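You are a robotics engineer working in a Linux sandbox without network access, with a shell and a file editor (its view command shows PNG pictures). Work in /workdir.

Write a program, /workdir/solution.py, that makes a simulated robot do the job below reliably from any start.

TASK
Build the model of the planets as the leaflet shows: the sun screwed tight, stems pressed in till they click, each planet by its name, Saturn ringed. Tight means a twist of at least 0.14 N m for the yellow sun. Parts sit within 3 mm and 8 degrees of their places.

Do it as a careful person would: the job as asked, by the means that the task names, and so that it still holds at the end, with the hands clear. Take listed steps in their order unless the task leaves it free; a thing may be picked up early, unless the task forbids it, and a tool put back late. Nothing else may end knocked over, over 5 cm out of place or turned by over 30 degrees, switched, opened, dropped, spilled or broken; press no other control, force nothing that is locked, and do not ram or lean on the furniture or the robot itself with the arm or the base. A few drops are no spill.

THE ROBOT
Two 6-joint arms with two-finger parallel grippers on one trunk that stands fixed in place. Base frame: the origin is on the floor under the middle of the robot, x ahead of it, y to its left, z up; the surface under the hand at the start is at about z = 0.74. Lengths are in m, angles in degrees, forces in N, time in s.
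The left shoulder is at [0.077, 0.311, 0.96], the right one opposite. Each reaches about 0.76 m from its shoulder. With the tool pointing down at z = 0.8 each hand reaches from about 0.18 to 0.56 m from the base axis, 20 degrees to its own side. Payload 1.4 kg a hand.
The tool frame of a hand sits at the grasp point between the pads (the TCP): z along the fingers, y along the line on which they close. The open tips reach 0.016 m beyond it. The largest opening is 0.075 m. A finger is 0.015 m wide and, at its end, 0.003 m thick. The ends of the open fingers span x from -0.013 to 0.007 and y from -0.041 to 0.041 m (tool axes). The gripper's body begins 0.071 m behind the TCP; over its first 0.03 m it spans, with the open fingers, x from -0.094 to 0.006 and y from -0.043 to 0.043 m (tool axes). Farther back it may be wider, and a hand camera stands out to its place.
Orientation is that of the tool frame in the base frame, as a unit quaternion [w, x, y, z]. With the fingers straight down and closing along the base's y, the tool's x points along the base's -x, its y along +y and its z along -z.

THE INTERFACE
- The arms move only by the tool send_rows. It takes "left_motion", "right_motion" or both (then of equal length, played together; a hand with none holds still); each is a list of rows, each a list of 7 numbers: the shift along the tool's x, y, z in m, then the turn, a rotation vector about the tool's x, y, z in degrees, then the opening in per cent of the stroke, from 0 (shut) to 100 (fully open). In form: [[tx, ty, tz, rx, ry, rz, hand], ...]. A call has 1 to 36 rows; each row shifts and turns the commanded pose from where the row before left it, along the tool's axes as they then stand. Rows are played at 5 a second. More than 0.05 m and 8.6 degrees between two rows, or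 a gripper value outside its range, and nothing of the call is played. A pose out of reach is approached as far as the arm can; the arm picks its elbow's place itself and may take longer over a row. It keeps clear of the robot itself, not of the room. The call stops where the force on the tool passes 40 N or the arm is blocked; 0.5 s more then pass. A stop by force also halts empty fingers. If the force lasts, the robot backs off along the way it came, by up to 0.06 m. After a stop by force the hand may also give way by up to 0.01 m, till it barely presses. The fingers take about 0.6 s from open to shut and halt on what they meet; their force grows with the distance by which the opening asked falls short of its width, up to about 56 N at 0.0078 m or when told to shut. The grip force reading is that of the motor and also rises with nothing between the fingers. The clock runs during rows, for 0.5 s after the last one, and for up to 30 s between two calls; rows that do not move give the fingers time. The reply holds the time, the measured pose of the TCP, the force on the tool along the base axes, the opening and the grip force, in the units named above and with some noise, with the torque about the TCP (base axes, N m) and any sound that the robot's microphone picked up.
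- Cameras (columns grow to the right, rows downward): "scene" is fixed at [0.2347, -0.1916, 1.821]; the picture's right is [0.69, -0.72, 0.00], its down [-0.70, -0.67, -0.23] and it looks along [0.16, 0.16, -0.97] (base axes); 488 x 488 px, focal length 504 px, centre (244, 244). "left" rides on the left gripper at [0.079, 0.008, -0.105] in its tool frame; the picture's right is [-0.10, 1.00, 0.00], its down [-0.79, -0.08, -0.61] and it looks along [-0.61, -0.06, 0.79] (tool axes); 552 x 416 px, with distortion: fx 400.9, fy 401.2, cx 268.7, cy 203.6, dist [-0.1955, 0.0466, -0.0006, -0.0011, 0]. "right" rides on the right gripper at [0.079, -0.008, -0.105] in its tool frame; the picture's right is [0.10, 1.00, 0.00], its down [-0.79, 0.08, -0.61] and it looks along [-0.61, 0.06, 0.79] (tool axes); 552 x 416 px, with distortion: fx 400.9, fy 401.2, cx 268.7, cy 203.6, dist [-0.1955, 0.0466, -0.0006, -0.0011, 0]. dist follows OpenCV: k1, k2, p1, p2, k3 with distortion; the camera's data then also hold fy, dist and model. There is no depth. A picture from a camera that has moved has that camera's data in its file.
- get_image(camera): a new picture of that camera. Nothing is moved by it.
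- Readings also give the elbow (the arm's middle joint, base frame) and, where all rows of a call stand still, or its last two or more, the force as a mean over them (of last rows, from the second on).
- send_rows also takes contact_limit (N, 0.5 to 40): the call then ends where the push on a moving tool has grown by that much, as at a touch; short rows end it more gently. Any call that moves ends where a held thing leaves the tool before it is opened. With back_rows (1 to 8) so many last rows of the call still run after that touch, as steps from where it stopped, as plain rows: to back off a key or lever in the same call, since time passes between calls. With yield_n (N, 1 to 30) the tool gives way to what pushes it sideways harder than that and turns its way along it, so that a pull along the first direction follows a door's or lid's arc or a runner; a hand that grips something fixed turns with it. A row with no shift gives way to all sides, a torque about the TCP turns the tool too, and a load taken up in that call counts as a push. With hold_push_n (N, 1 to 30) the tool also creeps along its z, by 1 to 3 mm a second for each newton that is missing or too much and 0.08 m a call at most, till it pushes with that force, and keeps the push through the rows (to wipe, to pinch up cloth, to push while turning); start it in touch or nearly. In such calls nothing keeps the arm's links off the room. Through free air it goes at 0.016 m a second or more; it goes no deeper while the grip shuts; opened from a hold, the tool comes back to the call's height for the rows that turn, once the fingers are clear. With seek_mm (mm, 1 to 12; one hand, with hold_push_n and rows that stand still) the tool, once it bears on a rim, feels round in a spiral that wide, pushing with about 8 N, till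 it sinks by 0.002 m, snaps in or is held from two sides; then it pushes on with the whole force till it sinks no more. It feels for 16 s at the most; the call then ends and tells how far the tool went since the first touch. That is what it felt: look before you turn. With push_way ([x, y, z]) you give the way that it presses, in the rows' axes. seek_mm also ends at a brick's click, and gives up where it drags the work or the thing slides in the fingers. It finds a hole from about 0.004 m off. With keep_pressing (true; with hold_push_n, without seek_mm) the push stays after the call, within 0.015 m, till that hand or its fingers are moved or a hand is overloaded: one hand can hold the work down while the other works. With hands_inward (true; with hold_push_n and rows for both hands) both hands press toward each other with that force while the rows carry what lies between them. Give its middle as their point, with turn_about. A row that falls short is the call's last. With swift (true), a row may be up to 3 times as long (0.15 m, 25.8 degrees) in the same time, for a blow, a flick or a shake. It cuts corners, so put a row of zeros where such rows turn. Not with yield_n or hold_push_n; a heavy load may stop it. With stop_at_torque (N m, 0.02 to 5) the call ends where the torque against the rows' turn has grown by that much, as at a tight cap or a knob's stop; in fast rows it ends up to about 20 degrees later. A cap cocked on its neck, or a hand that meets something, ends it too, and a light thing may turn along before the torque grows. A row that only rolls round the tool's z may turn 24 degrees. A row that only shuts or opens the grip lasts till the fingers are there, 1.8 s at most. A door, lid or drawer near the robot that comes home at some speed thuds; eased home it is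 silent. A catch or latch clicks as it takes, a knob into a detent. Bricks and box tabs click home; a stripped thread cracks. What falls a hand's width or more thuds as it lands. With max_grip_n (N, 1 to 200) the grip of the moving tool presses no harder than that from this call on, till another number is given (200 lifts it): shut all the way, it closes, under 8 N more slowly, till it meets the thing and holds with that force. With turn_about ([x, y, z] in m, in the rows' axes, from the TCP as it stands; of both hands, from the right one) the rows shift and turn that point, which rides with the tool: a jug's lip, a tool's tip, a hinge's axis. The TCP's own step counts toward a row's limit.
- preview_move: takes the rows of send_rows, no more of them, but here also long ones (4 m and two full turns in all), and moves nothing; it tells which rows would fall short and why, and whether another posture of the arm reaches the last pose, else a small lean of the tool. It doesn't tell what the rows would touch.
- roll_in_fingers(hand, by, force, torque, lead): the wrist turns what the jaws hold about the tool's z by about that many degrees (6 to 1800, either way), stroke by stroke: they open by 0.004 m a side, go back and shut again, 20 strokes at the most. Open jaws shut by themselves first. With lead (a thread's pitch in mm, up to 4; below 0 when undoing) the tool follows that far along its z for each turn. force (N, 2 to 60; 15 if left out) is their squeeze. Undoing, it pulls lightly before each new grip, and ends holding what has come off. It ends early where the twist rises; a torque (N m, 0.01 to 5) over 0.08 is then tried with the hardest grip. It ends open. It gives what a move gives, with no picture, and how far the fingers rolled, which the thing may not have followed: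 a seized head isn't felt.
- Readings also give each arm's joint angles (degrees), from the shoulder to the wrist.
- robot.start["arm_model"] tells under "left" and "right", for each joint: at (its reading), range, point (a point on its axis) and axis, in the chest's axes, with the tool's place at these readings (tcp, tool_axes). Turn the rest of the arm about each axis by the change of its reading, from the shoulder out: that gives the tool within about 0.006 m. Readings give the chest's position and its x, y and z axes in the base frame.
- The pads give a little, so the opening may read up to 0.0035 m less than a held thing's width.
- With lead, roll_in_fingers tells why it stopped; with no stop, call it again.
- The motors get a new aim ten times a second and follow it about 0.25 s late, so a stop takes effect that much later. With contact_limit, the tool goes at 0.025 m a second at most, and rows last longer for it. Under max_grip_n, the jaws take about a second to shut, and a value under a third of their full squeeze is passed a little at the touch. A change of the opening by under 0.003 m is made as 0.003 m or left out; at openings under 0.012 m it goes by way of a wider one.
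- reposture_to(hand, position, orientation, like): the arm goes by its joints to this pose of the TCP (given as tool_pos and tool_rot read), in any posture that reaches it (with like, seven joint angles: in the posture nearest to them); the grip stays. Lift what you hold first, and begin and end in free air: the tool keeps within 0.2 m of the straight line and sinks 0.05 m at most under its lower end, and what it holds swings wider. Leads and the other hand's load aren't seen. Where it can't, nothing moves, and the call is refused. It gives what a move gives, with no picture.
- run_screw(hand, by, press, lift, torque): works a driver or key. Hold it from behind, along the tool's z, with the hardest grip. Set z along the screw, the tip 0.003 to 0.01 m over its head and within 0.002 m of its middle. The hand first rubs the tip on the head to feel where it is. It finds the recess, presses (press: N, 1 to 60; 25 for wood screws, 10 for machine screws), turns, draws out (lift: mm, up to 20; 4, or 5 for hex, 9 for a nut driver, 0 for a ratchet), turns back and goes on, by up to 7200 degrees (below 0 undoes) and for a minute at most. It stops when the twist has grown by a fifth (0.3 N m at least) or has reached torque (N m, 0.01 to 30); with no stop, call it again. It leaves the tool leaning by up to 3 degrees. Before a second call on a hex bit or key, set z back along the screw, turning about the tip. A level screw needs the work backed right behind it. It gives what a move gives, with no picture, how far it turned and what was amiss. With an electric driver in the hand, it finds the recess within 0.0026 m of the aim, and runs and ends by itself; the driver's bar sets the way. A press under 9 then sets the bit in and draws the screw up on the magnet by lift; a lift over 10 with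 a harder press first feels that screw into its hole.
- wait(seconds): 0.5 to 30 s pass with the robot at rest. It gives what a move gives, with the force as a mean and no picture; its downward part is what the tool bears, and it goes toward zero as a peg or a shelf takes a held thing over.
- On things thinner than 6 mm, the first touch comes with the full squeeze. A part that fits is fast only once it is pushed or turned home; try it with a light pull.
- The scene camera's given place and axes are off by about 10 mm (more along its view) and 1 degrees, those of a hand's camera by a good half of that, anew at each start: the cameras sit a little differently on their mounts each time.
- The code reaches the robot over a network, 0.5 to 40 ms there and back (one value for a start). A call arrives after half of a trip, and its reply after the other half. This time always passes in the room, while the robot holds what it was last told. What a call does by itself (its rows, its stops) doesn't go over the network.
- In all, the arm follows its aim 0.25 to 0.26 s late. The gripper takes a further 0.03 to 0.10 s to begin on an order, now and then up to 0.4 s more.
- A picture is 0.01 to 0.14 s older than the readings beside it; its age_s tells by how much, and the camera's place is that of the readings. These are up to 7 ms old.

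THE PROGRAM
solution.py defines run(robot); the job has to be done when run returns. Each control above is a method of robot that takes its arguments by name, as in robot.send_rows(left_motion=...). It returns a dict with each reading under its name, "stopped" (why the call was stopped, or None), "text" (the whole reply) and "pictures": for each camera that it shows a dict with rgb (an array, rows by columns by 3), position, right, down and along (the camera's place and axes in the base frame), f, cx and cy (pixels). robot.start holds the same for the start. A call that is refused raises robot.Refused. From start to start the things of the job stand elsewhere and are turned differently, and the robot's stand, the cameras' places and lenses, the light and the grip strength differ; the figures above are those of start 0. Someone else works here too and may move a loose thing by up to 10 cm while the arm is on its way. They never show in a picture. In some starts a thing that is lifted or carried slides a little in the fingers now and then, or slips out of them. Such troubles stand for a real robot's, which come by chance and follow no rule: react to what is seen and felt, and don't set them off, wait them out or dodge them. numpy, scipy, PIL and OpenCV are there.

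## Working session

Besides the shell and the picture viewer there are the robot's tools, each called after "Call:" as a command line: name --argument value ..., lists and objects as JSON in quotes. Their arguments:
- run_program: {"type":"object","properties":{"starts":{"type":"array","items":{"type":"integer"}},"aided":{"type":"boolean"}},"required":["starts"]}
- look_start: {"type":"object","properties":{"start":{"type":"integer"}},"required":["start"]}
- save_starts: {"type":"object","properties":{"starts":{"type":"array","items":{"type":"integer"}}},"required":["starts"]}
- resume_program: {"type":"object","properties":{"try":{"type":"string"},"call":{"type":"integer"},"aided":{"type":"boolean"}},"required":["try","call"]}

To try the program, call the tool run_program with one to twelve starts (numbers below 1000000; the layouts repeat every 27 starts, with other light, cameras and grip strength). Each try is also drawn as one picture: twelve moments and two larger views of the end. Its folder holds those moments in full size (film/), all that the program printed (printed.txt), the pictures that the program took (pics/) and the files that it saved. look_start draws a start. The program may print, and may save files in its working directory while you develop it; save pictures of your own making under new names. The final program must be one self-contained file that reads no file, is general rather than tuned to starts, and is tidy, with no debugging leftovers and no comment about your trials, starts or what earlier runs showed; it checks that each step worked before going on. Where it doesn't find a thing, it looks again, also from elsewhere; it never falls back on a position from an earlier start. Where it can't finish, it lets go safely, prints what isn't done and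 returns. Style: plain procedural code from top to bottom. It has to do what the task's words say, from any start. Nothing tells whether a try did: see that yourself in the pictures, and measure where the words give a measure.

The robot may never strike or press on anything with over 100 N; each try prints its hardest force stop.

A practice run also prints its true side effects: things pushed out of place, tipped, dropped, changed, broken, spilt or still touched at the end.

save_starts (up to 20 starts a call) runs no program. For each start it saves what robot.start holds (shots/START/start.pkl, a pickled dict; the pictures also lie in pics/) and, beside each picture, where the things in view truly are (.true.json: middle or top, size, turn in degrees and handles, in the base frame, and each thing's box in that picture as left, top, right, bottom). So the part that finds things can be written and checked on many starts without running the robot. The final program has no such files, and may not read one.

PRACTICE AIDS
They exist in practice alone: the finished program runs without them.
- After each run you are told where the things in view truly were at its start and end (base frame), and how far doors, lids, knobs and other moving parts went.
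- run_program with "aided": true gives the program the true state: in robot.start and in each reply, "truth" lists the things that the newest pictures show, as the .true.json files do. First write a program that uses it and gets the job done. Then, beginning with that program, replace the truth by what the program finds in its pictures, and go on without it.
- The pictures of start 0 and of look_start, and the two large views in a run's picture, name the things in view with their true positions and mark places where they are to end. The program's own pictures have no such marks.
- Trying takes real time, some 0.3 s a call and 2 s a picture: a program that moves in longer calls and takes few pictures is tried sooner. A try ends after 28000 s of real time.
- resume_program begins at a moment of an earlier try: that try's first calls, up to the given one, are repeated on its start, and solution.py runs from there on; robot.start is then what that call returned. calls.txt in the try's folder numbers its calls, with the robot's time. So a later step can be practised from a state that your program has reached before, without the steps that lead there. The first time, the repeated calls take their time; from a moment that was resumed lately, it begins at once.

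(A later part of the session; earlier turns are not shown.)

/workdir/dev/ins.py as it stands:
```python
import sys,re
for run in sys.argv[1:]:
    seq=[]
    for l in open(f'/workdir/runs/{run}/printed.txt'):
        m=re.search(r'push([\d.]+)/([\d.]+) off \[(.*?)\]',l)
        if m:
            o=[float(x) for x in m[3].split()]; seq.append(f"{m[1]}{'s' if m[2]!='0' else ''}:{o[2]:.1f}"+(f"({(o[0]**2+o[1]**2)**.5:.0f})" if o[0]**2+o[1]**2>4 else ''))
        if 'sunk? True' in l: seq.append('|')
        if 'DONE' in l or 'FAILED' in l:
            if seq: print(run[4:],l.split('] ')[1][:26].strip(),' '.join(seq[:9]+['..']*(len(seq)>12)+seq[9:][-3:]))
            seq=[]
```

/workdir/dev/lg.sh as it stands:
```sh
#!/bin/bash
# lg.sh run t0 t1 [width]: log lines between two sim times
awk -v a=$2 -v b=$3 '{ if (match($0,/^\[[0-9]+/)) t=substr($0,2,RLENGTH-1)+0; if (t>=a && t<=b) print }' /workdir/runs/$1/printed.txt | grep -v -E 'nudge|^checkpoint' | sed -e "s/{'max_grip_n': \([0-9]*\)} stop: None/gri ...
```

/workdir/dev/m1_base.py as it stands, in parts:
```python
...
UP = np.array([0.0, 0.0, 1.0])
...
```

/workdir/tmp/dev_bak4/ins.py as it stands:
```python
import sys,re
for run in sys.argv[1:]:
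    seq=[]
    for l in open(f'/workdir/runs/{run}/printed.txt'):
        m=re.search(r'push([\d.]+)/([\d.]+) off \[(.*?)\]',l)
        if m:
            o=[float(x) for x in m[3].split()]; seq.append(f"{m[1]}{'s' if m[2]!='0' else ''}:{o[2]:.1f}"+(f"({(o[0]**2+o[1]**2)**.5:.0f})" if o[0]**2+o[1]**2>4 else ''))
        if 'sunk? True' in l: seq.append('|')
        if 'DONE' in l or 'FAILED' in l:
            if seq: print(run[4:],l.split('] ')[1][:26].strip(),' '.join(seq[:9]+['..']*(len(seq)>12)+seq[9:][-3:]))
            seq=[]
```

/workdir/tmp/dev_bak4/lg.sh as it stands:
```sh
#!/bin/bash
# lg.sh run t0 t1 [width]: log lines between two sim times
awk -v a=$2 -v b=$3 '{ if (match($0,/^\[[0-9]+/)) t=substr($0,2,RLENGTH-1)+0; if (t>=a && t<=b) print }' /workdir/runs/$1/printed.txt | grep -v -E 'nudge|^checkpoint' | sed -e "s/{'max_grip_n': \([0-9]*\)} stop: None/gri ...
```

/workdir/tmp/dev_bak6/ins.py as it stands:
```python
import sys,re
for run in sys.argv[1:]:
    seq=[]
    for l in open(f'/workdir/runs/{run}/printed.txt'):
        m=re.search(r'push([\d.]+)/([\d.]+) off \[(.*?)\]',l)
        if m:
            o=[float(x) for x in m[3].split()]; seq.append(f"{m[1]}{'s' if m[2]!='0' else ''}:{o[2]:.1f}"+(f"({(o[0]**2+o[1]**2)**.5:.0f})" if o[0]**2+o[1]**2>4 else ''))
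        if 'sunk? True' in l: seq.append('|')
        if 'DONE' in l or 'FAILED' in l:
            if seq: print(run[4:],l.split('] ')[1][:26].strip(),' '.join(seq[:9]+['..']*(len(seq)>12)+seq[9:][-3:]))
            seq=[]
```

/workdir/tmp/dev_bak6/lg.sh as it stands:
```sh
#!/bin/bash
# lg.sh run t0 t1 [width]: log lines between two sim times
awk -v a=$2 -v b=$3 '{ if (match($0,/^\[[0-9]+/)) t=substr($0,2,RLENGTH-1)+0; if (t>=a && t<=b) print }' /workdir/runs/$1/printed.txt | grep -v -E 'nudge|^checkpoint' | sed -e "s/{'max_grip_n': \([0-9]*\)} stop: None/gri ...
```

Call:
run_program --starts '[120,124,134,113,118,128]' --aided true

```text
start 120: the program ran to its end; ended at 1949 s after 1421 calls; force stops 0; side effects: none; picture: runs/043_start120/film.png
truly, at the start (base frame, m): planet board middle [0.439, 0.068, 0.77], turned 163.0 degrees; grey planet middle [0.496, -0.262, 0.754], turned -92.0 degrees; cream planet middle [0.433, -0.18, 0.757], turned -92.0 degrees; blue planet middle [0.564, -0.264, 0.757], turned -92.0 degrees; red planet middle [0.498, -0.182, 0.755], turned -92.0 degrees; planet ring middle [0.632, 0.41, 0.755], turned -90.0 degrees; beige planet middle [0.635, -0.267, 0.762], turned -92.0 degrees; teal planet middle [0.431, -0.26, 0.76], turned -92.0 degrees; purple planet middle [0.566, -0.184, 0.759], turned -92.0 degrees; short silver stem middle [0.24, 0.297, 0.746], turned 119.0 degrees; long gold stem middle [0.435, 0.4, 0.786], turned -90.0 degrees; short silver stem middle [0.48, 0.33, 0.771], turned -90.0 degrees; long gold stem middle [0.48, 0.4, 0.786], turned -90.0 degrees; short silver stem middle [0.525, 0.33, 0.771], turned -90.0 degrees; long gold stem middle [0.525, 0.4, 0.786], turned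 -90.0 degrees; short silver stem middle [0.57, 0.33, 0.771], turned -90.0 degrees
truly, at the end (base frame, m): planet board middle [0.375, 0.024, 0.77], turned 139.0 degrees; grey planet middle [0.494, -0.272, 0.754], turned -89.0 degrees; cream planet middle [0.428, -0.193, 0.757], turned -89.0 degrees; blue planet middle [0.562, -0.271, 0.757], turned -89.0 degrees; red planet middle [0.493, -0.192, 0.755], turned -89.0 degrees; orange planet middle [0.633, -0.19, 0.766], turned -89.0 degrees; planet ring middle [0.632, 0.41, 0.755], turned -90.0 degrees; teal planet middle [0.429, -0.273, 0.76], turned -89.0 degrees; purple planet middle [0.561, -0.191, 0.759], turned -89.0 degrees; short silver stem middle [0.24, 0.297, 0.746], turned 119.0 degrees; long gold stem middle [0.388, -0.046, 0.79], turned -153.0 degrees; short silver stem middle [0.48, 0.33, 0.771], turned -90.0 degrees; long gold stem middle [0.328, 0.417, 0.746], turned -155.0 degrees; short silver stem middle [0.525, 0.33, 0.771], turned -90.0 degrees; long gold stem middle [0.346, -0.01, 0.79], turned -149.0 degrees; short silver stem middle [0.57, 0.33, 0.771], turned -90.0 degrees
n89.1 intool[-30.5 -0.  57.8]
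[1878 c1367] v370 long/loose ok q0.78 s1.00 at[329.9 389. 748.4] d[ 0.9 -0.2 -0.1] lean89.4 intool[-31.2  1.  29.1]
[1882 c1372] l {'max_grip_n': 200} stop: None F [0.4, -0.6, 4.0] gap 0.0175 tool [316.2 417.9 758.8] tilt0.6 cmd-read [-5.5 4.9 -2.8] []
[1886 c1377] l {'max_grip_n': 20} stop: None F [1.2, -1.9, 7.4] gap 0.011 tool [314.4 417.9 758.2] tilt-0.2 cmd-read [-9.3 5.7 -5. ] []
[1889 c1379] TOOK long left tilt0 room40
[1892 c1381] travel l [312.8 421.1 771.6] head-65 tilt0 room33
[1897 c1386] l {'max_grip_n': 200} stop: None F [-0.4, -0.9, 4.7] gap 0.0257 tool [304.6 419. 759.5] tilt-0.5 cmd-read [18.3 3.5 -0.7] []
[1909 c1391] travel l [310.2 421.3 779. ] head-3 tilt0 room54
[1913 c1394] travel l [310.3 420.8 779. ] head27 tilt0 room55
[1917 c1396] travel l [310.6 420.4 779. ] head57 tilt0 room54
[1917 c1397] v372 long/loose ok q0.68 s1.00 at[299.2 445.7 744.7] d[-1.5 -2.2 1.9] lean88.4 intool[10.3 25.4 31.8]
[1917 c1397] v373 long/loose ok q0.78 s1.00 at[298.3 446. 746.9] d[ 0.6 0.7 -2.2] lean89.2 intool[-1.3 29.1 31.2]
[1917 c1397] v374 long/loose ok q0.71 s1.00 at[297.5 446.1 748.7] d[ 0.4 0.7 -1.7] lean90.0 intool[-14.2 24.2 31.7]
[1917 c1397] v372 long/loose ok q0.74 s1.00 at[322.8 391.3 747.3] d[ 1.7 -3.3 -3.1] lean89.9 intool[-16.6 -27.5 29.3]
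[1917 c1397] v373 long/loose ok q0.82 s1.00 at[322.9 391.3 747.6] d[-0.2 -0.1 -0.3] lean89.7 intool[ 1.3 -30.8 30.6]
[1917 c1397] v374 long/loose ok q0.81 s1.00 at[322.7 391.7 748.4] d[-0.2 0.4 -0.8] lean89.6 intool[ 17.1 -27.  32.1]
[1923 c1398] travel l [311.3 416.2 805.3] head115 tilt0 room40
[1923 c1399] v375 long/loose ok q0.79 s1.00 at[322.9 391.6 747.7] d[ 0.2 -0.1 -1.9] lean89.3 intool[27.  0.7 58.5]
[1924 c1401] v376 long/loose ok q0.91 s1.00 at[322.5 392.2 748.1] d[-0.8 0.1 -0.3] lean89.2 intool[27.3 0.1 28.6]
[1927 c1404] l {'max_grip_n': 200} stop: None F [-1.9, -1.3, 3.8] gap 0.0166 tool [311.4 417.3 758.7] tilt-0.1 cmd-read [-0.5 -0.1 -1.9] []
[1932 c1409] l {'max_grip_n': 20} stop: None F [-0.3, 0.4, 4.6] gap 0.011 tool [311.1 416.5 758.3] tilt-0.2 cmd-read [-2.7 -1.2 -4.6] []
[1934 c1411] TOOK long left tilt0 room37
[1938 c1413] travel l [315.2 415.5 771.8] head115 tilt0 room39
[1942 c1418] l {'max_grip_n': 200} stop: None F [0.9, 1.8, 1.4] gap 0.0259 tool [315.3 415.1 759.1] tilt-0.0 cmd-read [-2.5 -0.9 -0.6] []
[1949 c1421] FAILED the loose stem could not be taken take_lying<stand_up<fetch<set_stem<traced
Setback: the loose stem could not be taken
ABORT

start 124: the program ran to its end; ended at 1630 s after 1307 calls; force stops 0; side effects: none; picture: runs/043_start124/film.png
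truly, at the start (base frame, m): planet board middle [0.48, 0.123, 0.77], turned 165.0 degrees; grey planet middle [0.505, -0.25, 0.754], turned -90.0 degrees; cream planet middle [0.44, -0.17, 0.757], turned -90.0 degrees; blue planet middle [0.573, -0.25, 0.757], turned -90.0 degrees; red planet middle [0.505, -0.17, 0.755], turned -90.0 degrees; orange planet middle [0.645, -0.17, 0.766], turned -90.0 degrees; planet ring middle [0.632, 0.41, 0.755], turned -90.0 degrees; beige planet middle [0.645, -0.25, 0.762], turned -90.0 degrees; teal planet middle [0.44, -0.25, 0.76], turned -90.0 degrees; purple planet middle [0.573, -0.17, 0.759], turned -90.0 degrees; short silver stem middle [0.438, 0.371, 0.751], turned 120.0 degrees; long gold stem middle [0.435, 0.4, 0.786], turned -90.0 degrees; short silver stem middle [0.48, 0.33, 0.771], turned -90.0 degrees; long gold stem middle [0.48, 0.4, 0.786], turned -90.0 degrees; short silver stem middle [0.525, 0.33, 0.771], turned -90.0 degrees; long gold stem middle [0.525, 0.4, 0.786], turned -90.0 degrees
truly, at the end (base frame, m): planet board middle [0.364, 0.047, 0.77], turned 124.0 degrees; grey planet middle [0.44, 0.004, 0.8], turned -46.0 degrees; cream planet middle [0.357, -0.024, 0.833], turned -64.0 degrees; blue planet middle [0.411, 0.047, 0.803], turned -50.0 degrees; red planet middle [0.326, 0.022, 0.831], turned -82.0 degrees; orange planet middle [0.375, 0.103, 0.812], turned -49.0 degrees; planet ring middle [0.287, 0.081, 0.838], turned -176.0 degrees; beige planet middle [0.287, 0.08, 0.838], turned 5.0 degrees; teal planet middle [0.333, 0.164, 0.806], turned -37.0 degrees; purple planet middle [0.247, 0.14, 0.835], turned -96.0 degrees; short silver stem middle [0.333, 0.165, 0.775], turned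 50.0 degrees; long gold stem middle [0.357, -0.024, 0.79], turned -153.0 degrees; short silver stem middle [0.441, 0.004, 0.775], turned -124.0 degrees; long gold stem middle [0.326, 0.022, 0.79], turned -150.0 degrees; short silver stem middle [0.412, 0.048, 0.775], turned -136.0 degrees; long gold stem middle [0.288, 0.08, 0.79], turned -148.0 degrees
0 at[328.8 170.5 807.7] d[-0.9 0. -1.6] lean0.0 intool[ 4.4 1.9 27.9]
[1601 c1293] shows Uranus 310 True
[1601 c1293] DONE set_planet_Uranus 42 s, wall 1857
checkpoint set_planet_Uranus call 1293 t 1601.4
[1617 c1300] v311 ring/placed ok q0.95 s0.44 at[283.  83.8 837.4] d[0.6 0.5 0.9] lean1.3 intool[-64.  79.1 78.7]
[1617 c1300] shows ring 311 True
[1617 c1300] v311 Mercury/placed FAIL q0.00 s0.00 at[438.2 11.9 796.2] d[0. 0. 0.] lean0.0 intool[-97.6 -85.7 130.3]
[1617 c1300] shows Mercury 311 False
[1617 c1300] v312 Mercury/placed ok q0.88 s1.00 at[437.2 11.3 796.7] d[ 0.  0.1 -0.1] lean0.0 intool[-18. -71.1 111. ]
[1617 c1300] shows Mercury 312 True
[1617 c1300] v311 Venus/placed ok q0.93 s0.90 at[354.9 -18.4 829.9] d[ 0.1 0.5 -1. ] lean0.0 intool[-32. -41.9 77.7]
[1617 c1300] shows Venus 311 True
[1617 c1300] v311 Earth/placed ok q0.92 s1.00 at[409.  54.8 800.5] d[-0.9 -0.3 -0.2] lean0.0 intool[-112.  -35.6 129.7]
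[1617 c1300] shows Earth 311 True
[1617 c1300] v311 Mars/placed ok q0.96 s1.00 at[323.5 26.7 827.9] d[-0.1 0.3 -0.5] lean0.0 intool[-45.  11.2 83.3]
[1617 c1300] shows Mars 311 True
[1617 c1300] v311 Jupiter/placed ok q0.90 s1.00 at[370.9 109.1 810.6] d[-1.  0.  0.2] lean0.0 intool[-130.7  28.6 124.3]
[1617 c1300] shows Jupiter 311 True
[1617 c1300] v311 Saturn/placed FAIL q0.27 s0.42 at[283.6 83.7 836.4] d[0. 0. 0.] lean0.0 intool[-64.1 78.6 79.7]
[1617 c1300] shows Saturn 311 False
[1617 c1300] v312 Saturn/placed ok q0.72 s0.42 at[281.7 83.9 837.9] d[-0.8 1.1 -1.1] lean1.2 intool[-110.8  78.1  93.1]
[1617 c1300] shows Saturn 312 True
[1617 c1300] v311 Uranus/placed FAIL q0.00 s0.06 at[327.2 169.7 804.6] d[0. 0. 0.] lean0.0 intool[-146.3 101.2 134.8]
[1617 c1300] shows Uranus 311 False
[1617 c1300] v312 Uranus/placed ok q0.98 s1.00 at[326.4 169.6 804.2] d[-0.3 -0.1 0. ] lean0.0 intool[-180.9  26.6 147.2]
[1617 c1300] shows Uranus 312 True
[1617 c1300] v311 Neptune/placed ok q1.00 s1.00 at[241.7 142.8 833.9] d[0.2 0.4 0. ] lean0.0 intool[-80.6 148.7 86.8]
[1617 c1300] shows Neptune 311 True
[1617 c1300] DONE inspect 15 s, wall 1868
checkpoint inspect call 1300 t 1616.6
[1619 c1302] l {'max_grip_n': 200} stop: None F [0.1, 0.3, 0.4] gap 0.0749 tool [269.1 456.8 952.1] tilt6.2 cmd-read [ 0.4 1.1 -1.1] []
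[1622 c1305] r {'max_grip_n': 200} stop: None F [0.1, -1.4, -1.3] gap 0.0749 tool [290.7 45.9 899.7] tilt5.0 cmd-read [-0.4 0.3 -0.3] []
[1630 c1307] DONE leave_table 13 s, wall 1875
checkpoint leave_table call 1307 t 1629.7
The model is built.

start 134: the program ran to its end; ended at 1595 s after 1231 calls; force stops 0; side effects: none; picture: runs/043_start134/film.png
truly, at the start (base frame, m): planet board middle [0.446, 0.192, 0.77], turned 151.0 degrees; grey planet middle [0.497, -0.165, 0.754], turned -92.0 degrees; cream planet middle [0.435, -0.083, 0.757], turned -92.0 degrees; red planet middle [0.5, -0.085, 0.755], turned -92.0 degrees; orange planet middle [0.64, -0.091, 0.766], turned -92.0 degrees; planet ring middle [0.632, 0.51, 0.755], turned -90.0 degrees; beige planet middle [0.637, -0.171, 0.762], turned -92.0 degrees; teal planet middle [0.432, -0.163, 0.76], turned -92.0 degrees; purple planet middle [0.568, -0.088, 0.759], turned -92.0 degrees; short silver stem middle [0.403, 0.375, 0.746], turned 124.0 degrees; long gold stem middle [0.435, 0.5, 0.786], turned -90.0 degrees; short silver stem middle [0.48, 0.43, 0.771], turned -90.0 degrees; long gold stem middle [0.48, 0.5, 0.786], turned -90.0 degrees; short silver stem middle [0.525, 0.43, 0.771], turned -90.0 degrees; long gold stem middle [0.525, 0.5, 0.786], turned -90.0 degrees; short silver stem middle [0.57, 0.43, 0.771], turned -90.0 degrees
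truly, at the end (base frame, m): planet board middle [0.338, 0.114, 0.77], turned 115.0 degrees; cream planet middle [0.32, 0.045, 0.833], turned -67.0 degrees; blue planet middle [0.385, 0.107, 0.803], turned -96.0 degrees; red planet middle [0.298, 0.095, 0.831], turned -97.0 degrees; orange planet middle [0.358, 0.167, 0.812], turned -73.0 degrees; planet ring middle [0.267, 0.159, 0.838], turned -155.0 degrees; beige planet middle [0.268, 0.159, 0.838], turned -67.0 degrees; teal planet middle [0.326, 0.235, 0.806], turned -27.0 degrees; purple planet middle [0.238, 0.224, 0.835], turned -81.0 degrees; short silver stem middle [0.326, 0.235, 0.775], turned -162.0 degrees; long gold stem middle [0.32, 0.045, 0.79], turned -164.0 degrees; short silver stem middle [0.407, 0.06, 0.775], turned -121.0 degrees; long gold stem middle [0.297, 0.095, 0.79], turned -158.0 degrees; short silver stem middle [0.385, 0.107, 0.775], turned -137.0 degrees; long gold stem middle [0.268, 0.159, 0.79], turned -149.0 degrees; short silver stem middle [0.358, 0.167, 0.775], turned -127.0 degrees
 None F [-2.0, -3.9, -0.8] gap 0.0445 tool [325.4 230.8 811.7] tilt30.2 cmd-read [ 0.6 -2.6 -1.2] []
[1567 c1218] v299 Uranus/placed ok q1.00 s1.00 at[324.6 237.1 807.2] d[ 0.6 1.4 -0.1] lean0.0 intool[13.8 1.1 36.4]
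[1567 c1218] shows Uranus 299 True
[1567 c1218] DONE set_planet_Uranus 48 s, wall 1818
checkpoint set_planet_Uranus call 1218 t 1566.9
[1581 c1224] v300 ring/placed ok q0.89 s0.27 at[266.6 158.6 838.6] d[0.9 0.4 1.3] lean1.2 intool[-83.7 81.6 82. ]
[1581 c1224] shows ring 300 True
[1581 c1224] v300 Mercury/placed ok q0.88 s0.69 at[406.3 59.9 798.2] d[-0.3 -0.1 -0. ] lean0.0 intool[-66.8 -89.3 119.9]
[1581 c1224] shows Mercury 300 True
[1581 c1224] v300 Venus/placed ok q1.00 s1.00 at[318.9 45. 832. ] d[ 0.1 0.1 -0.9] lean0.0 intool[-17.5 -24.3 71.5]
[1581 c1224] shows Venus 300 True
[1581 c1224] v300 Earth/placed ok q0.85 s1.00 at[384.7 107.5 802. ] d[-0.6 0. -0. ] lean0.0 intool[-95. -45.2 123.3]
[1581 c1224] shows Earth 300 True
[1581 c1224] v300 Mars/placed ok q1.00 s1.00 at[296.4 95.3 830.1] d[-0.3 0. -0.7] lean0.0 intool[-45.9 22.1 80.9]
[1581 c1224] shows Mars 300 True
[1581 c1224] v300 Jupiter/placed ok q0.94 s1.00 at[357.2 167.1 812.1] d[-0.3 -0.1 -0.1] lean0.0 intool[-131.5  10.4 122.4]
[1581 c1224] shows Jupiter 300 True
[1581 c1224] v300 Saturn/placed FAIL q0.19 s0.27 at[267.2 158.8 838. ] d[0. 0. 0.] lean0.0 intool[-84.1 81.2 82.6]
[1581 c1224] shows Saturn 300 False
[1581 c1224] v301 Saturn/placed ok q0.52 s0.73 at[265.5 159.8 838.6] d[-0.8 0.8 -0.4] lean0.8 intool[-130.7  64.6  96.4]
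[1581 c1224] shows Saturn 301 True
[1581 c1224] v300 Uranus/placed ok q1.00 s0.71 at[326.2 235.4 805.8] d[-0.5 -0.3 0. ] lean0.0 intool[-168.9  73.6 138.6]
[1581 c1224] shows Uranus 300 True
[1581 c1224] v300 Neptune/placed FAIL q0.00 s0.00 at[237.2 224.3 835.2] d[0. 0. 0.] lean0.0 intool[-120.6 142.  95.1]
[1581 c1224] shows Neptune 300 False
[1581 c1224] v301 Neptune/placed ok q1.00 s0.60 at[235.4 224.7 835.8] d[-0.2 1. -0.6] lean0.0 intool[-197.2  81.3 116.6]
[1581 c1224] shows Neptune 301 True
[1581 c1224] DONE inspect 14 s, wall 1829
checkpoint inspect call 1224 t 1581.2
[1584 c1226] l {'max_grip_n': 200} stop: None F [-2.3, -0.4, -0.9] gap 0.0749 tool [271.7 457.2 951.3] tilt5.5 cmd-read [0. 0. 0.] []
[1586 c1229] r {'max_grip_n': 200} stop: None F [-2.2, -3.3, -1.0] gap 0.0749 tool [271.8 72.7 903.8] tilt-4.5 cmd-read [-1.3 -0.5 -1.8] []
[1595 c1231] DONE leave_table 13 s, wall 1837
checkpoint leave_table call 1231 t 1594.6
The model is built.

start 113: the program ran to its end; ended at 2170 s after 1567 calls; force stops 0; side effects: none; picture: runs/043_start113/film.png
truly, at the start (base frame, m): planet board middle [0.518, 0.134, 0.77], turned -116.0 degrees; grey planet middle [0.505, -0.2, 0.754], turned -90.0 degrees; cream planet middle [0.44, -0.12, 0.757], turned -90.0 degrees; blue planet middle [0.573, -0.2, 0.757], turned -90.0 degrees; red planet middle [0.505, -0.12, 0.755], turned -90.0 degrees; orange planet middle [0.645, -0.12, 0.766], turned -90.0 degrees; planet ring middle [0.632, 0.46, 0.755], turned -90.0 degrees; beige planet middle [0.645, -0.2, 0.762], turned -90.0 degrees; teal planet middle [0.44, -0.2, 0.76], turned -90.0 degrees; purple planet middle [0.573, -0.12, 0.759], turned -90.0 degrees; short silver stem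 middle [0.435, 0.346, 0.751], turned 94.0 degrees; long gold stem middle [0.435, 0.45, 0.786], turned -90.0 degrees; short silver stem middle [0.48, 0.38, 0.771], turned -90.0 degrees; long gold stem middle [0.48, 0.45, 0.786], turned -90.0 degrees; short silver stem middle [0.525, 0.38, 0.771], turned -90.0 degrees; long gold stem middle [0.525, 0.45, 0.786], turned -90.0 degrees
truly, at the end (base frame, m): planet board middle [0.353, 0.108, 0.77], turned -66.0 degrees; grey planet middle [0.505, -0.2, 0.754], turned -90.0 degrees; cream planet middle [0.44, -0.12, 0.757], turned -90.0 degrees; blue planet middle [0.573, -0.2, 0.757], turned -90.0 degrees; red planet middle [0.505, -0.12, 0.755], turned -90.0 degrees; orange planet middle [0.645, -0.12, 0.766], turned -90.0 degrees; planet ring middle [0.585, 0.445, 0.755], turned -92.0 degrees; beige planet middle [0.645, -0.2, 0.762], turned -90.0 degrees; teal planet middle [0.44, -0.2, 0.76], turned -90.0 degrees; purple planet middle [0.573, -0.12, 0.759], turned -90.0 degrees; short silver stem middle [0.445, 0.315, 0.746], turned -81.0 degrees; long gold stem middle [0.372, 0.176, 0.79], turned -135.0 degrees; short silver stem middle [0.285, 0.163, 0.775], turned -114.0 degrees; long gold stem middle [0.394, 0.126, 0.79], turned -130.0 degrees; short silver stem middle [0.306, 0.115, 0.775], turned -139.0 degrees; long gold stem middle [0.423, 0.062, 0.79], turned -140.0 degrees
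 short/loose ok q0.48 s1.00 at[464.4 385.5 764.8] d[ 5.8  0.5 -11. ] lean100.3 intool[ -1.9 -13.5 21. ]
[2121 c1531] v395 short/loose ok q0.39 s1.00 at[467.4 385.3 759.9] d[-2.9 -1.1 5. ] lean110.5 intool[ 0.7 -13.5 26.5]
[2121 c1531] v396 short/loose FAIL q0.35 s1.00 at[467.4 385.3 759.9] d[0. 0. 0.] lean110.5 intool[ 9.2 -11.5 22.9]
[2121 c1531] v394 short/loose FAIL q0.38 s1.00 at[460.9 412.1 749.5] d[0. 0. 0.] lean81.5 intool[ 7.2 11.7 36.4]
[2121 c1531] v395 short/loose ok q0.41 s1.00 at[458.5 412. 753.5] d[ 2.2 0.7 -4. ] lean78.2 intool[ 0.9 14.7 32.9]
[2121 c1531] v396 short/loose ok q0.39 s1.00 at[459.6 412.7 752.4] d[-1.2 -0.4 1. ] lean76.9 intool[-5.8 12.6 30.3]
[2126 c1532] travel l [462.5 407.9 813.9] head102 tilt0 room33
[2126 c1533] v397 short/loose FAIL q0.27 s1.00 at[467.4 385.3 759.9] d[0. 0. 0.] lean110.5 intool[20.5 -1.3 52.4]
[2130 c1538] v398 short/loose FAIL q0.18 s1.00 at[467.4 385.3 759.9] d[0. 0. 0.] lean110.5 intool[22.9 -1.9 21.8]
[2135 c1543] l {'max_grip_n': 200} stop: None F [-0.4, 0.4, -1.3] gap 0.0175 tool [461. 407.6 766.8] tilt-0.1 cmd-read [-0.4 -0.9 0.2] []
[2138 c1547] l {'max_grip_n': 20} stop: None F [0.3, -0.2, -0.3] gap 0.0108 tool [462.3 407.4 763.6] tilt-0.2 cmd-read [-3. -0.8 -3.8] []
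[2141 c1549] TOOK short left tilt0 room37
[2145 c1551] travel l [479.2 271.9 775.3] head85 tilt0 room32
[2150 c1556] l {'max_grip_n': 200} stop: None F [3.3, -0.2, -0.6] gap 0.026 tool [480. 271.9 758.1] tilt0.1 cmd-read [1. 1.9 4.5] []
[2162 c1561] travel l [485.6 259.2 779.4] head-36 tilt0 room36
[2166 c1563] travel l [485.4 258.7 779.4] head-6 tilt0 room34
[2170 c1566] travel l [485.5 258.2 779.4] head24 tilt0 room36
[2170 c1567] v400 short/loose FAIL q0.00 s1.00 at[484.8 243.7 746. ] d[0. 0. 0.] lean90.7 intool[ -8.4 -12.4 32.4]
[2170 c1567] v401 short/loose FAIL q0.00 s1.00 at[484.8 243.7 746. ] d[0. 0. 0.] lean90.7 intool[ -0.4 -15.6 34.8]
[2170 c1567] v402 short/loose FAIL q0.00 s1.00 at[484.8 243.7 746. ] d[0. 0. 0.] lean90.7 intool[ 4.9 -12.7 30.6]
[2170 c1567] v400 short/loose FAIL q0.00 s1.00 at[488. 273.5 745.7] d[0. 0. 0.] lean89.3 intool[ 6.7 13.6 32.8]
[2170 c1567] v401 short/loose FAIL q0.00 s1.00 at[488. 273.5 745.7] d[0. 0. 0.] lean89.3 intool[-0.2 14.4 35.2]
[2170 c1567] v402 short/loose FAIL q0.00 s1.00 at[488. 273.5 745.7] d[0. 0. 0.] lean89.3 intool[-9.9 13.4 30.9]
[2170 c1567] FAILED the loose stem is not where it was examine<take_lying<stand_up<fetch<set_stem
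Setback: the loose stem is not where it was
ABORT

start 118: the program ran to its end; ended at 2604 s after 2038 calls; force stops 0; side effects: sm ring is still touched; picture: runs/043_start118/film.png
truly, at the start (base frame, m): planet board middle [0.443, 0.191, 0.77], turned 21.0 degrees; grey planet middle [0.499, -0.155, 0.754], turned -90.0 degrees; cream planet middle [0.435, -0.075, 0.757], turned -90.0 degrees; red planet middle [0.5, -0.075, 0.755], turned -90.0 degrees; orange planet middle [0.64, -0.076, 0.766], turned -90.0 degrees; planet ring middle [0.633, 0.501, 0.755], turned -89.0 degrees; beige planet middle [0.639, -0.156, 0.762], turned -90.0 degrees; teal planet middle [0.434, -0.155, 0.76], turned -90.0 degrees; purple planet middle [0.568, -0.076, 0.759], turned -90.0 degrees; short silver stem middle [0.288, 0.414, 0.746], turned 173.0 degrees; long gold stem middle [0.436, 0.489, 0.786], turned -89.0 degrees; short silver stem middle [0.482, 0.419, 0.771], turned -89.0 degrees; long gold stem middle [0.481, 0.489, 0.786], turned -89.0 degrees; short silver stem middle [0.527, 0.42, 0.771], turned -89.0 degrees; long gold stem middle [0.526, 0.49, 0.786], turned -89.0 degrees; short silver stem middle [0.572, 0.42, 0.771], turned -89.0 degrees
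truly, at the end (base frame, m): planet board middle [0.369, 0.044, 0.77], turned 41.0 degrees; grey planet middle [0.501, -0.161, 0.754], turned -89.0 degrees; cream planet middle [0.298, 0.041, 0.833], turned -54.0 degrees; blue planet middle [0.569, -0.16, 0.757], turned -89.0 degrees; red planet middle [0.339, 0.078, 0.831], turned -82.0 degrees; orange planet middle [0.64, -0.079, 0.766], turned -89.0 degrees; planet ring middle [0.391, 0.124, 0.838], turned -160.0 degrees; beige planet middle [0.392, 0.124, 0.838], turned -79.0 degrees; teal planet middle [0.436, -0.163, 0.76], turned -89.0 degrees; purple planet middle [0.447, 0.171, 0.835], turned -52.0 degrees; short silver stem middle [0.482, 0.089, 0.775], turned 102.0 degrees; long gold stem middle [0.298, 0.042, 0.79], turned -169.0 degrees; short silver stem middle [0.337, -0.038, 0.775], turned 166.0 degrees; long gold stem middle [0.339, 0.078, 0.79], turned -157.0 degrees; short silver stem middle [0.376, -0.003, 0.775], turned -147.0 degrees; long gold stem middle [0.446, 0.171, 0.79], turned 86.0 degrees
6 s0.91 d[ 0.8 -0.2 1. ] lean0.8 intool[-3.2 -0.2 8.8] gap0.0571
[2584 c2018] travel l [315.5 159.6 992.3] head-29 tilt0 room10
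[2584 c2019] v537 ring/held q0.84/0.84 s0.92 d[-0. -0.  0.1] lean18.6 intool[-3.2 -0.2 8.9] gap0.0571
[2586 c2021] travel l [372.7 128.5 891.8] head-29 tilt19 room53
[2586 c2022] v538 ring/held q0.76/0.82 s0.92 d[ 0.1 -0. -0.1] lean0.8 intool[-3.2 -0.2 8.7] gap0.0571
[2586 c2022] v538 Saturn/placed ok q0.93 s0.71 at[380.4 127.3 838.6] d[0.7 0. 0.7] lean0.0 intool[ 6.3 3.2 50.3]
[2588 c2024] v539 ring/held q0.76/0.80 s0.92 d[ 0. -0. -0.] lean0.6 intool[-3.1 -0.2 8.7] gap0.0571
[2588 c2024] v539 Saturn/placed ok q0.91 s0.71 at[380.3 127.9 838.8] d[ 0.5 -0.1 0.5] lean0.0 intool[11.5 2.5 42.3]
[2590 c2026] v540 ring/held q0.84/0.85 s0.91 d[ 0. -0. -0.] lean0.4 intool[-3.1 -0.3 8.7] gap0.0571
[2590 c2026] v540 Saturn/placed ok q0.73 s0.42 at[380.6 127.5 839.6] d[ 0.4 -0.2 0.1] lean0.1 intool[ 3.1 -1.4 27.9]
[2590 c2027]   nudge [-0.2 -0.7 -2. ] off [-53.2 -46.9 25.8] F [-0.8, 0.3, 1.4]
[2591 c2028]   nudge [-0.3 -0.5 -2. ] off [-53.2 -47.1 23.6] F [-1.5, 0.3, 0.0]
[2592 c2029]   nudge [-0.2 -0.4 -2. ] off [-53.7 -47.5 21.1] F [-0.1, 0.1, 0.9]
[2592 c2030] v541 ring/held q0.84/0.82 s0.76 d[ 0.1 -0. -0.1] lean0.4 intool[-3. -0.3 8.6] gap0.0571
[2592 c2030] v541 Saturn/placed ok q0.90 s0.36 at[379.8 126.4 839.1] d[ 0.4 -0.6 0.3] lean0.0 intool[ 1.6 -1.8 22.2]
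[2593 c2031]   nudge [-0.4 -0.8 -2. ] off [-52.9 -47.4 19.6] F [-0.2, -0.3, 0.8]
[2594 c2032]   nudge [-0.6 -0.3 -2. ] off [-52.9 -47.7 17.7] F [2.4, -0.3, 2.0]
[2594 c2033]   nudge [-0.5 -0.1 -2. ] off [-52.9 -47.5 16.4] F [0.7, -0.1, -0.5]
[2594 c2034] v542 ring/held q0.71/0.77 s0.62 d[ 0. -0. -0.] lean0.5 intool[-3. -0.3 8.6] gap0.0571
[2594 c2034] v542 Saturn/placed ok q0.86 s0.37 at[379.9 126.2 839.7] d[ 0.2 -0.1 0.1] lean0.0 intool[ 0.2 -1.2 16.8]
[2595 c2035]   nudge [-0.5 -0.4 0. ] off [-54.5 -46.4 14.2] F [-0.3, -0.3, 0.7]
[2596 c2036] push2.5/0 off [-2.  1.4 1.6] lean0.6 F [1.5, 0.9, 1.8] T [-0.01, 0.02, -0.03] lead [-0.1  1.2 -0.2  1.  -0.   0.2]  []
[2596 c2037] v543 ring/held q0.66/0.66 s0.91 d[-0.  0.1 0.1] lean0.6 intool[-3. -0.2 8.6] gap0.0571
[2596 c2037] v543 Saturn/placed ok q0.45 s1.00 at[379.1 127.1 838.9] d[1.1 0.1 0.3] lean0.0 intool[-2.8 -0.1 13.1]
[2604 c2038] push3/1.5 off [-1.1 0.4 -1.5] lean0.6 F [0.4, -0.9, 2.6] T [-0.01, 0.04, -0.01] lead [0.  1.  0.1 1.3 0.2 0.2]  []
[2604 c2038] SEAT ring [-1.1 0.4 -1.5] ('planet ring', [0.391, 0.124, 0.838], 0)
ABORT

start 128: the program ran to its end; ended at 1650 s after 1301 calls; force stops 1, the hardest at 40 N; side effects: none; picture: runs/043_start128/film.png
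truly, at the start (base frame, m): planet board middle [0.453, 0.096, 0.77], turned -1.0 degrees; grey planet middle [0.495, -0.272, 0.754], turned -87.0 degrees; cream planet middle [0.425, -0.196, 0.757], turned -87.0 degrees; blue planet middle [0.563, -0.268, 0.757], turned -87.0 degrees; red planet middle [0.49, -0.192, 0.755], turned -87.0 degrees; orange planet middle [0.63, -0.184, 0.766], turned -87.0 degrees; planet ring middle [0.636, 0.399, 0.755], turned -91.0 degrees; beige planet middle [0.635, -0.263, 0.762], turned -87.0 degrees; teal planet middle [0.43, -0.276, 0.76], turned -87.0 degrees; purple planet middle [0.558, -0.188, 0.759], turned -87.0 degrees; short silver stem middle [0.397, 0.361, 0.746], turned -79.0 degrees; long gold stem middle [0.439, 0.393, 0.786], turned -91.0 degrees; short silver stem middle [0.482, 0.322, 0.771], turned -91.0 degrees; long gold stem middle [0.484, 0.392, 0.786], turned -91.0 degrees; short silver stem middle [0.527, 0.321, 0.771], turned -91.0 degrees; long gold stem middle [0.529, 0.391, 0.786], turned -91.0 degrees
truly, at the end (base frame, m): planet board middle [0.374, -0.06, 0.77], turned 37.0 degrees; grey planet middle [0.335, -0.138, 0.8], turned -60.0 degrees; cream planet middle [0.303, -0.056, 0.833], turned -57.0 degrees; blue planet middle [0.377, -0.107, 0.803], turned -58.0 degrees; red planet middle [0.347, -0.024, 0.831], turned -97.0 degrees; orange planet middle [0.43, -0.068, 0.812], turned -66.0 degrees; planet ring middle [0.403, 0.018, 0.838], turned -161.0 degrees; beige planet middle [0.403, 0.019, 0.838], turned 4.0 degrees; teal planet middle [0.49, -0.023, 0.806], turned -57.0 degrees; purple planet middle [0.461, 0.061, 0.835], turned -78.0 degrees; short silver stem middle [0.49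, -0.023, 0.775], turned 83.0 degrees; long gold stem middle [0.303, -0.056, 0.79], turned -158.0 degrees; short silver stem middle [0.335, -0.138, 0.775], turned 176.0 degrees; long gold stem middle [0.347, -0.023, 0.79], turned -152.0 degrees; short silver stem middle [0.377, -0.107, 0.775], turned -149.0 degrees; long gold stem middle [0.403, 0.018, 0.79], turned -142.0 degrees
26 at[487.3 -22.1 760.6] d[ 0.  0.1 -0.1] lean0.0 intool[ 8.6 0.9 47. ]
[1621 c1285] SEAT Uranus [ 0.9 -0.5 -6.2] ('teal planet', [0.49, -0.024, 0.806], 2)
[1622 c1286] r {'max_grip_n': 200} stop: None F [0.9, 0.0, 1.0] gap 0.0445 tool [484.5 -25.3 809.8] tilt16.4 cmd-read [-0.7 -2.9 -2.7] ['stops so far:1, the hardest at 40 N']
[1624 c1288] v310 Uranus/placed ok q0.98 s1.00 at[488.2 -22.3 806.7] d[0.5 0.1 0.1] lean0.0 intool[ 1.1 1. 29.4]
[1624 c1288] shows Uranus 310 True
[1624 c1288] DONE set_planet_Uranus 52 s, wall 1852
checkpoint set_planet_Uranus call 1288 t 1623.8
[1637 c1294] v311 ring/placed ok q0.73 s1.00 at[397.  19.1 836.9] d[0.9 0. 1. ] lean0.9 intool[-150.8  47.5 108. ]
[1637 c1294] shows ring 311 True
[1637 c1294] v311 Mercury/placed ok q0.92 s1.00 at[ 329.8 -137.4 796.9] d[ 0.2 0.1 -0.2] lean0.0 intool[ 3. -35.9 107.3]
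[1637 c1294] shows Mercury 311 True
[1637 c1294] v311 Venus/placed ok q1.00 s1.00 at[297.1 -55.5 830.1] d[ 0.1 0.1 -0.6] lean0.0 intool[-28.7 49.  81.8]
[1637 c1294] shows Venus 311 True
[1637 c1294] v311 Earth/placed ok q0.85 s1.00 at[ 371.7 -106.3 800.7] d[-0.1 -0.2 -0.4] lean0.0 intool[-48.4 -36.7 117.3]
[1637 c1294] shows Earth 311 True
[1637 c1294] v311 Mars/placed ok q1.00 s1.00 at[341.6 -22.4 827.7] d[-0.2 -0.1 -0.1] lean0.0 intool[-81.6 48.2 98.6]
[1637 c1294] shows Mars 311 True
[1637 c1294] v311 Jupiter/placed ok q0.98 s0.90 at[424.3 -66.7 810.7] d[ 0.1 -0. -0.5] lean0.0 intool[-114.5 -37.2 125. ]
[1637 c1294] shows Jupiter 311 True
[1637 c1294] v311 Saturn/placed ok q0.48 s1.00 at[397.9 20.9 836.5] d[-1.3 0.7 -0. ] lean0.5 intool[-152.5  48.3 108.9]
[1637 c1294] shows Saturn 311 True
[1637 c1294] v311 Uranus/placed ok q1.00 s0.69 at[484.7 -21.6 803.7] d[-0.2 -0.2 0.1] lean0.0 intool[-185.5 -38.3 151.5]
[1637 c1294] shows Uranus 311 True
[1637 c1294] v311 Neptune/placed ok q1.00 s0.67 at[454.8 63.2 833.1] d[-0.1 0.5 0. ] lean0.0 intool[-220.  47.3 130.7]
[1637 c1294] shows Neptune 311 True
[1637 c1294] DONE inspect 13 s, wall 1861
checkpoint inspect call 1294 t 1636.9
[1640 c1296] l {'max_grip_n': 200} stop: None F [0.4, -0.4, 0.5] gap 0.0749 tool [269.2 459.1 953.8] tilt5.7 cmd-read [-0.5 0.8 -2.1] ['stops so far:1, the hardest at 40 N']
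[1643 c1299] r {'max_grip_n': 200} stop: None F [0.6, -0.1, 0.5] gap 0.0749 tool [300.7 -51.3 897.4] tilt5.2 cmd-read [-0.3 0.2 0. ] ['stops so far:1, the hardest at 40 N']
[1650 c1301] DONE leave_table 13 s, wall 1868
checkpoint leave_table call 1301 t 1650.0
The model is built.
```

```bash
cd /workdir; for r in runs/043_*; do cp $r/printed.txt $r/log.txt; done; sed -i 's/printed.txt/log.txt/' dev/lg.sh dev/ins.py; cat > dev/sum.sh <<'E'
#!/bin/bash
# sum.sh runprefix: setbacks and slow steps
for r in /workdir/runs/$1*; do echo "== $(basename $r) $(tail -1 $r/printed.txt)"; grep -E "FAILED|GAVE UP|DONE|stop: [^N]|Setback: [^t]" $r/log.txt | awk '{ if ($3=="DONE") { if (($5>75 && $4!~/stock|sun|near/) || $5>400) print $1,$4,$5 } else print }' | cut -c1-${2:-150}; done
E
chmod +x dev/sum.sh; dev/sum.sh 043
```

```text
== 043_start113 ABORT
[727 c499] FAILED the stem for Mars did not click set_stem<traced<persist<persist<run
[815 c584] FAILED the stem for Mars did not click set_stem<traced<persist<persist<run
[993 set_stem_Mars 343
[1314 c978] FAILED the short part was missed take<take<lay_out<take_lying<stand_up
[1706 c1295] FAILED the short part did not go into its place insert<insert<put_in_rack<stand_up<fetch
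[1976 c1449] FAILED the short part is not where it was come_to<take<take<fetch<set_stem
[1985 c1457] FAILED the short part is not where it was come_to<take<take<fetch<set_stem
[2170 c1567] FAILED the loose stem is not where it was examine<take_lying<stand_up<fetch<set_stem
== 043_start118 ABORT
[243 c136] FAILED the ring part was not found search<take_stock<take_stock<persist<persist
[1086 c852] FAILED the long part did not go into its place insert<insert<set_stem<traced<persist
[1180 set_stem_Saturn 409
[1294 set_stem_Neptune 114
[1781 c1442] FAILED the short part did not go into its place insert<insert<put_in_rack<stand_up<fetch
[1818 c1463] FAILED the rack is not where it was stand_up<fetch<set_stem<traced<persist
[2073 c1627] FAILED the short part is not where it was come_to<take<take<fetch<set_stem
[2083 c1636] FAILED the short part is not where it was come_to<take<take<fetch<set_stem
[2354 set_stem_Uranus 888
== 043_start120 ABORT
[292 c175] FAILED the right arm did not get through: out of reach travel<travel<come_to<screw_sun<traced
[315 c198] FAILED the sun is not where it was measure_sun<take_sun<screw_sun<traced<persist
[728 screw_sun 517
[1092 c811] FAILED the long part did not go into its place insert<insert<set_stem<traced<persist
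[1341 c1046] FAILED the long part is not where it was come_to<take<take<fetch<set_stem
[1512 set_stem_Mars 730
[1598 c1216] FAILED the loose stem is not where it was examine<take_lying<stand_up<fetch<set_stem
[1662 c1253] FAILED the long part was missed take<take<lay_out<take_lying<stand_up
[1949 c1421] FAILED the loose stem could not be taken take_lying<stand_up<fetch<set_stem<traced
== 043_start124 The model is built.
[990 set_stem_Earth 112
[1195 set_stem_Uranus 157
[1362 c1071] FAILED no hand can bring the ring part to its place plan_transfer<fetch<set_ring<traced<persist
Setback: no hand can bring the ring part to its place
== 043_start128 The model is built.
[845 c592] FAILED the short part is not where it was come_to<take<take<fetch<set_stem
[919 set_stem_Mercury 79
[1056 c780] l {} stop: stopped in row 1 (left hand): the force on the tool passed its limit at 40 N (the readings are from after the stop); the comman
[1058 c782] FAILED the short part was missed take<take<lay_out<take_lying<stand_up
[1178 set_stem_Uranus 156
[1373 c1060] FAILED no hand can bring the ring part to its place plan_transfer<fetch<set_ring<traced<persist
Setback: no hand can bring the ring part to its place
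== 043_start134 The model is built.
[1097 set_stem_Uranus 160
[1109 c809] FAILED the Venus part is not where it was come_to<take<take<fetch<set_planet
[1407 c1071] FAILED no hand can bring the Earth part to its place plan_transfer<fetch<set_planet<traced<persist
Setback: no hand can bring the Earth part to its place
```

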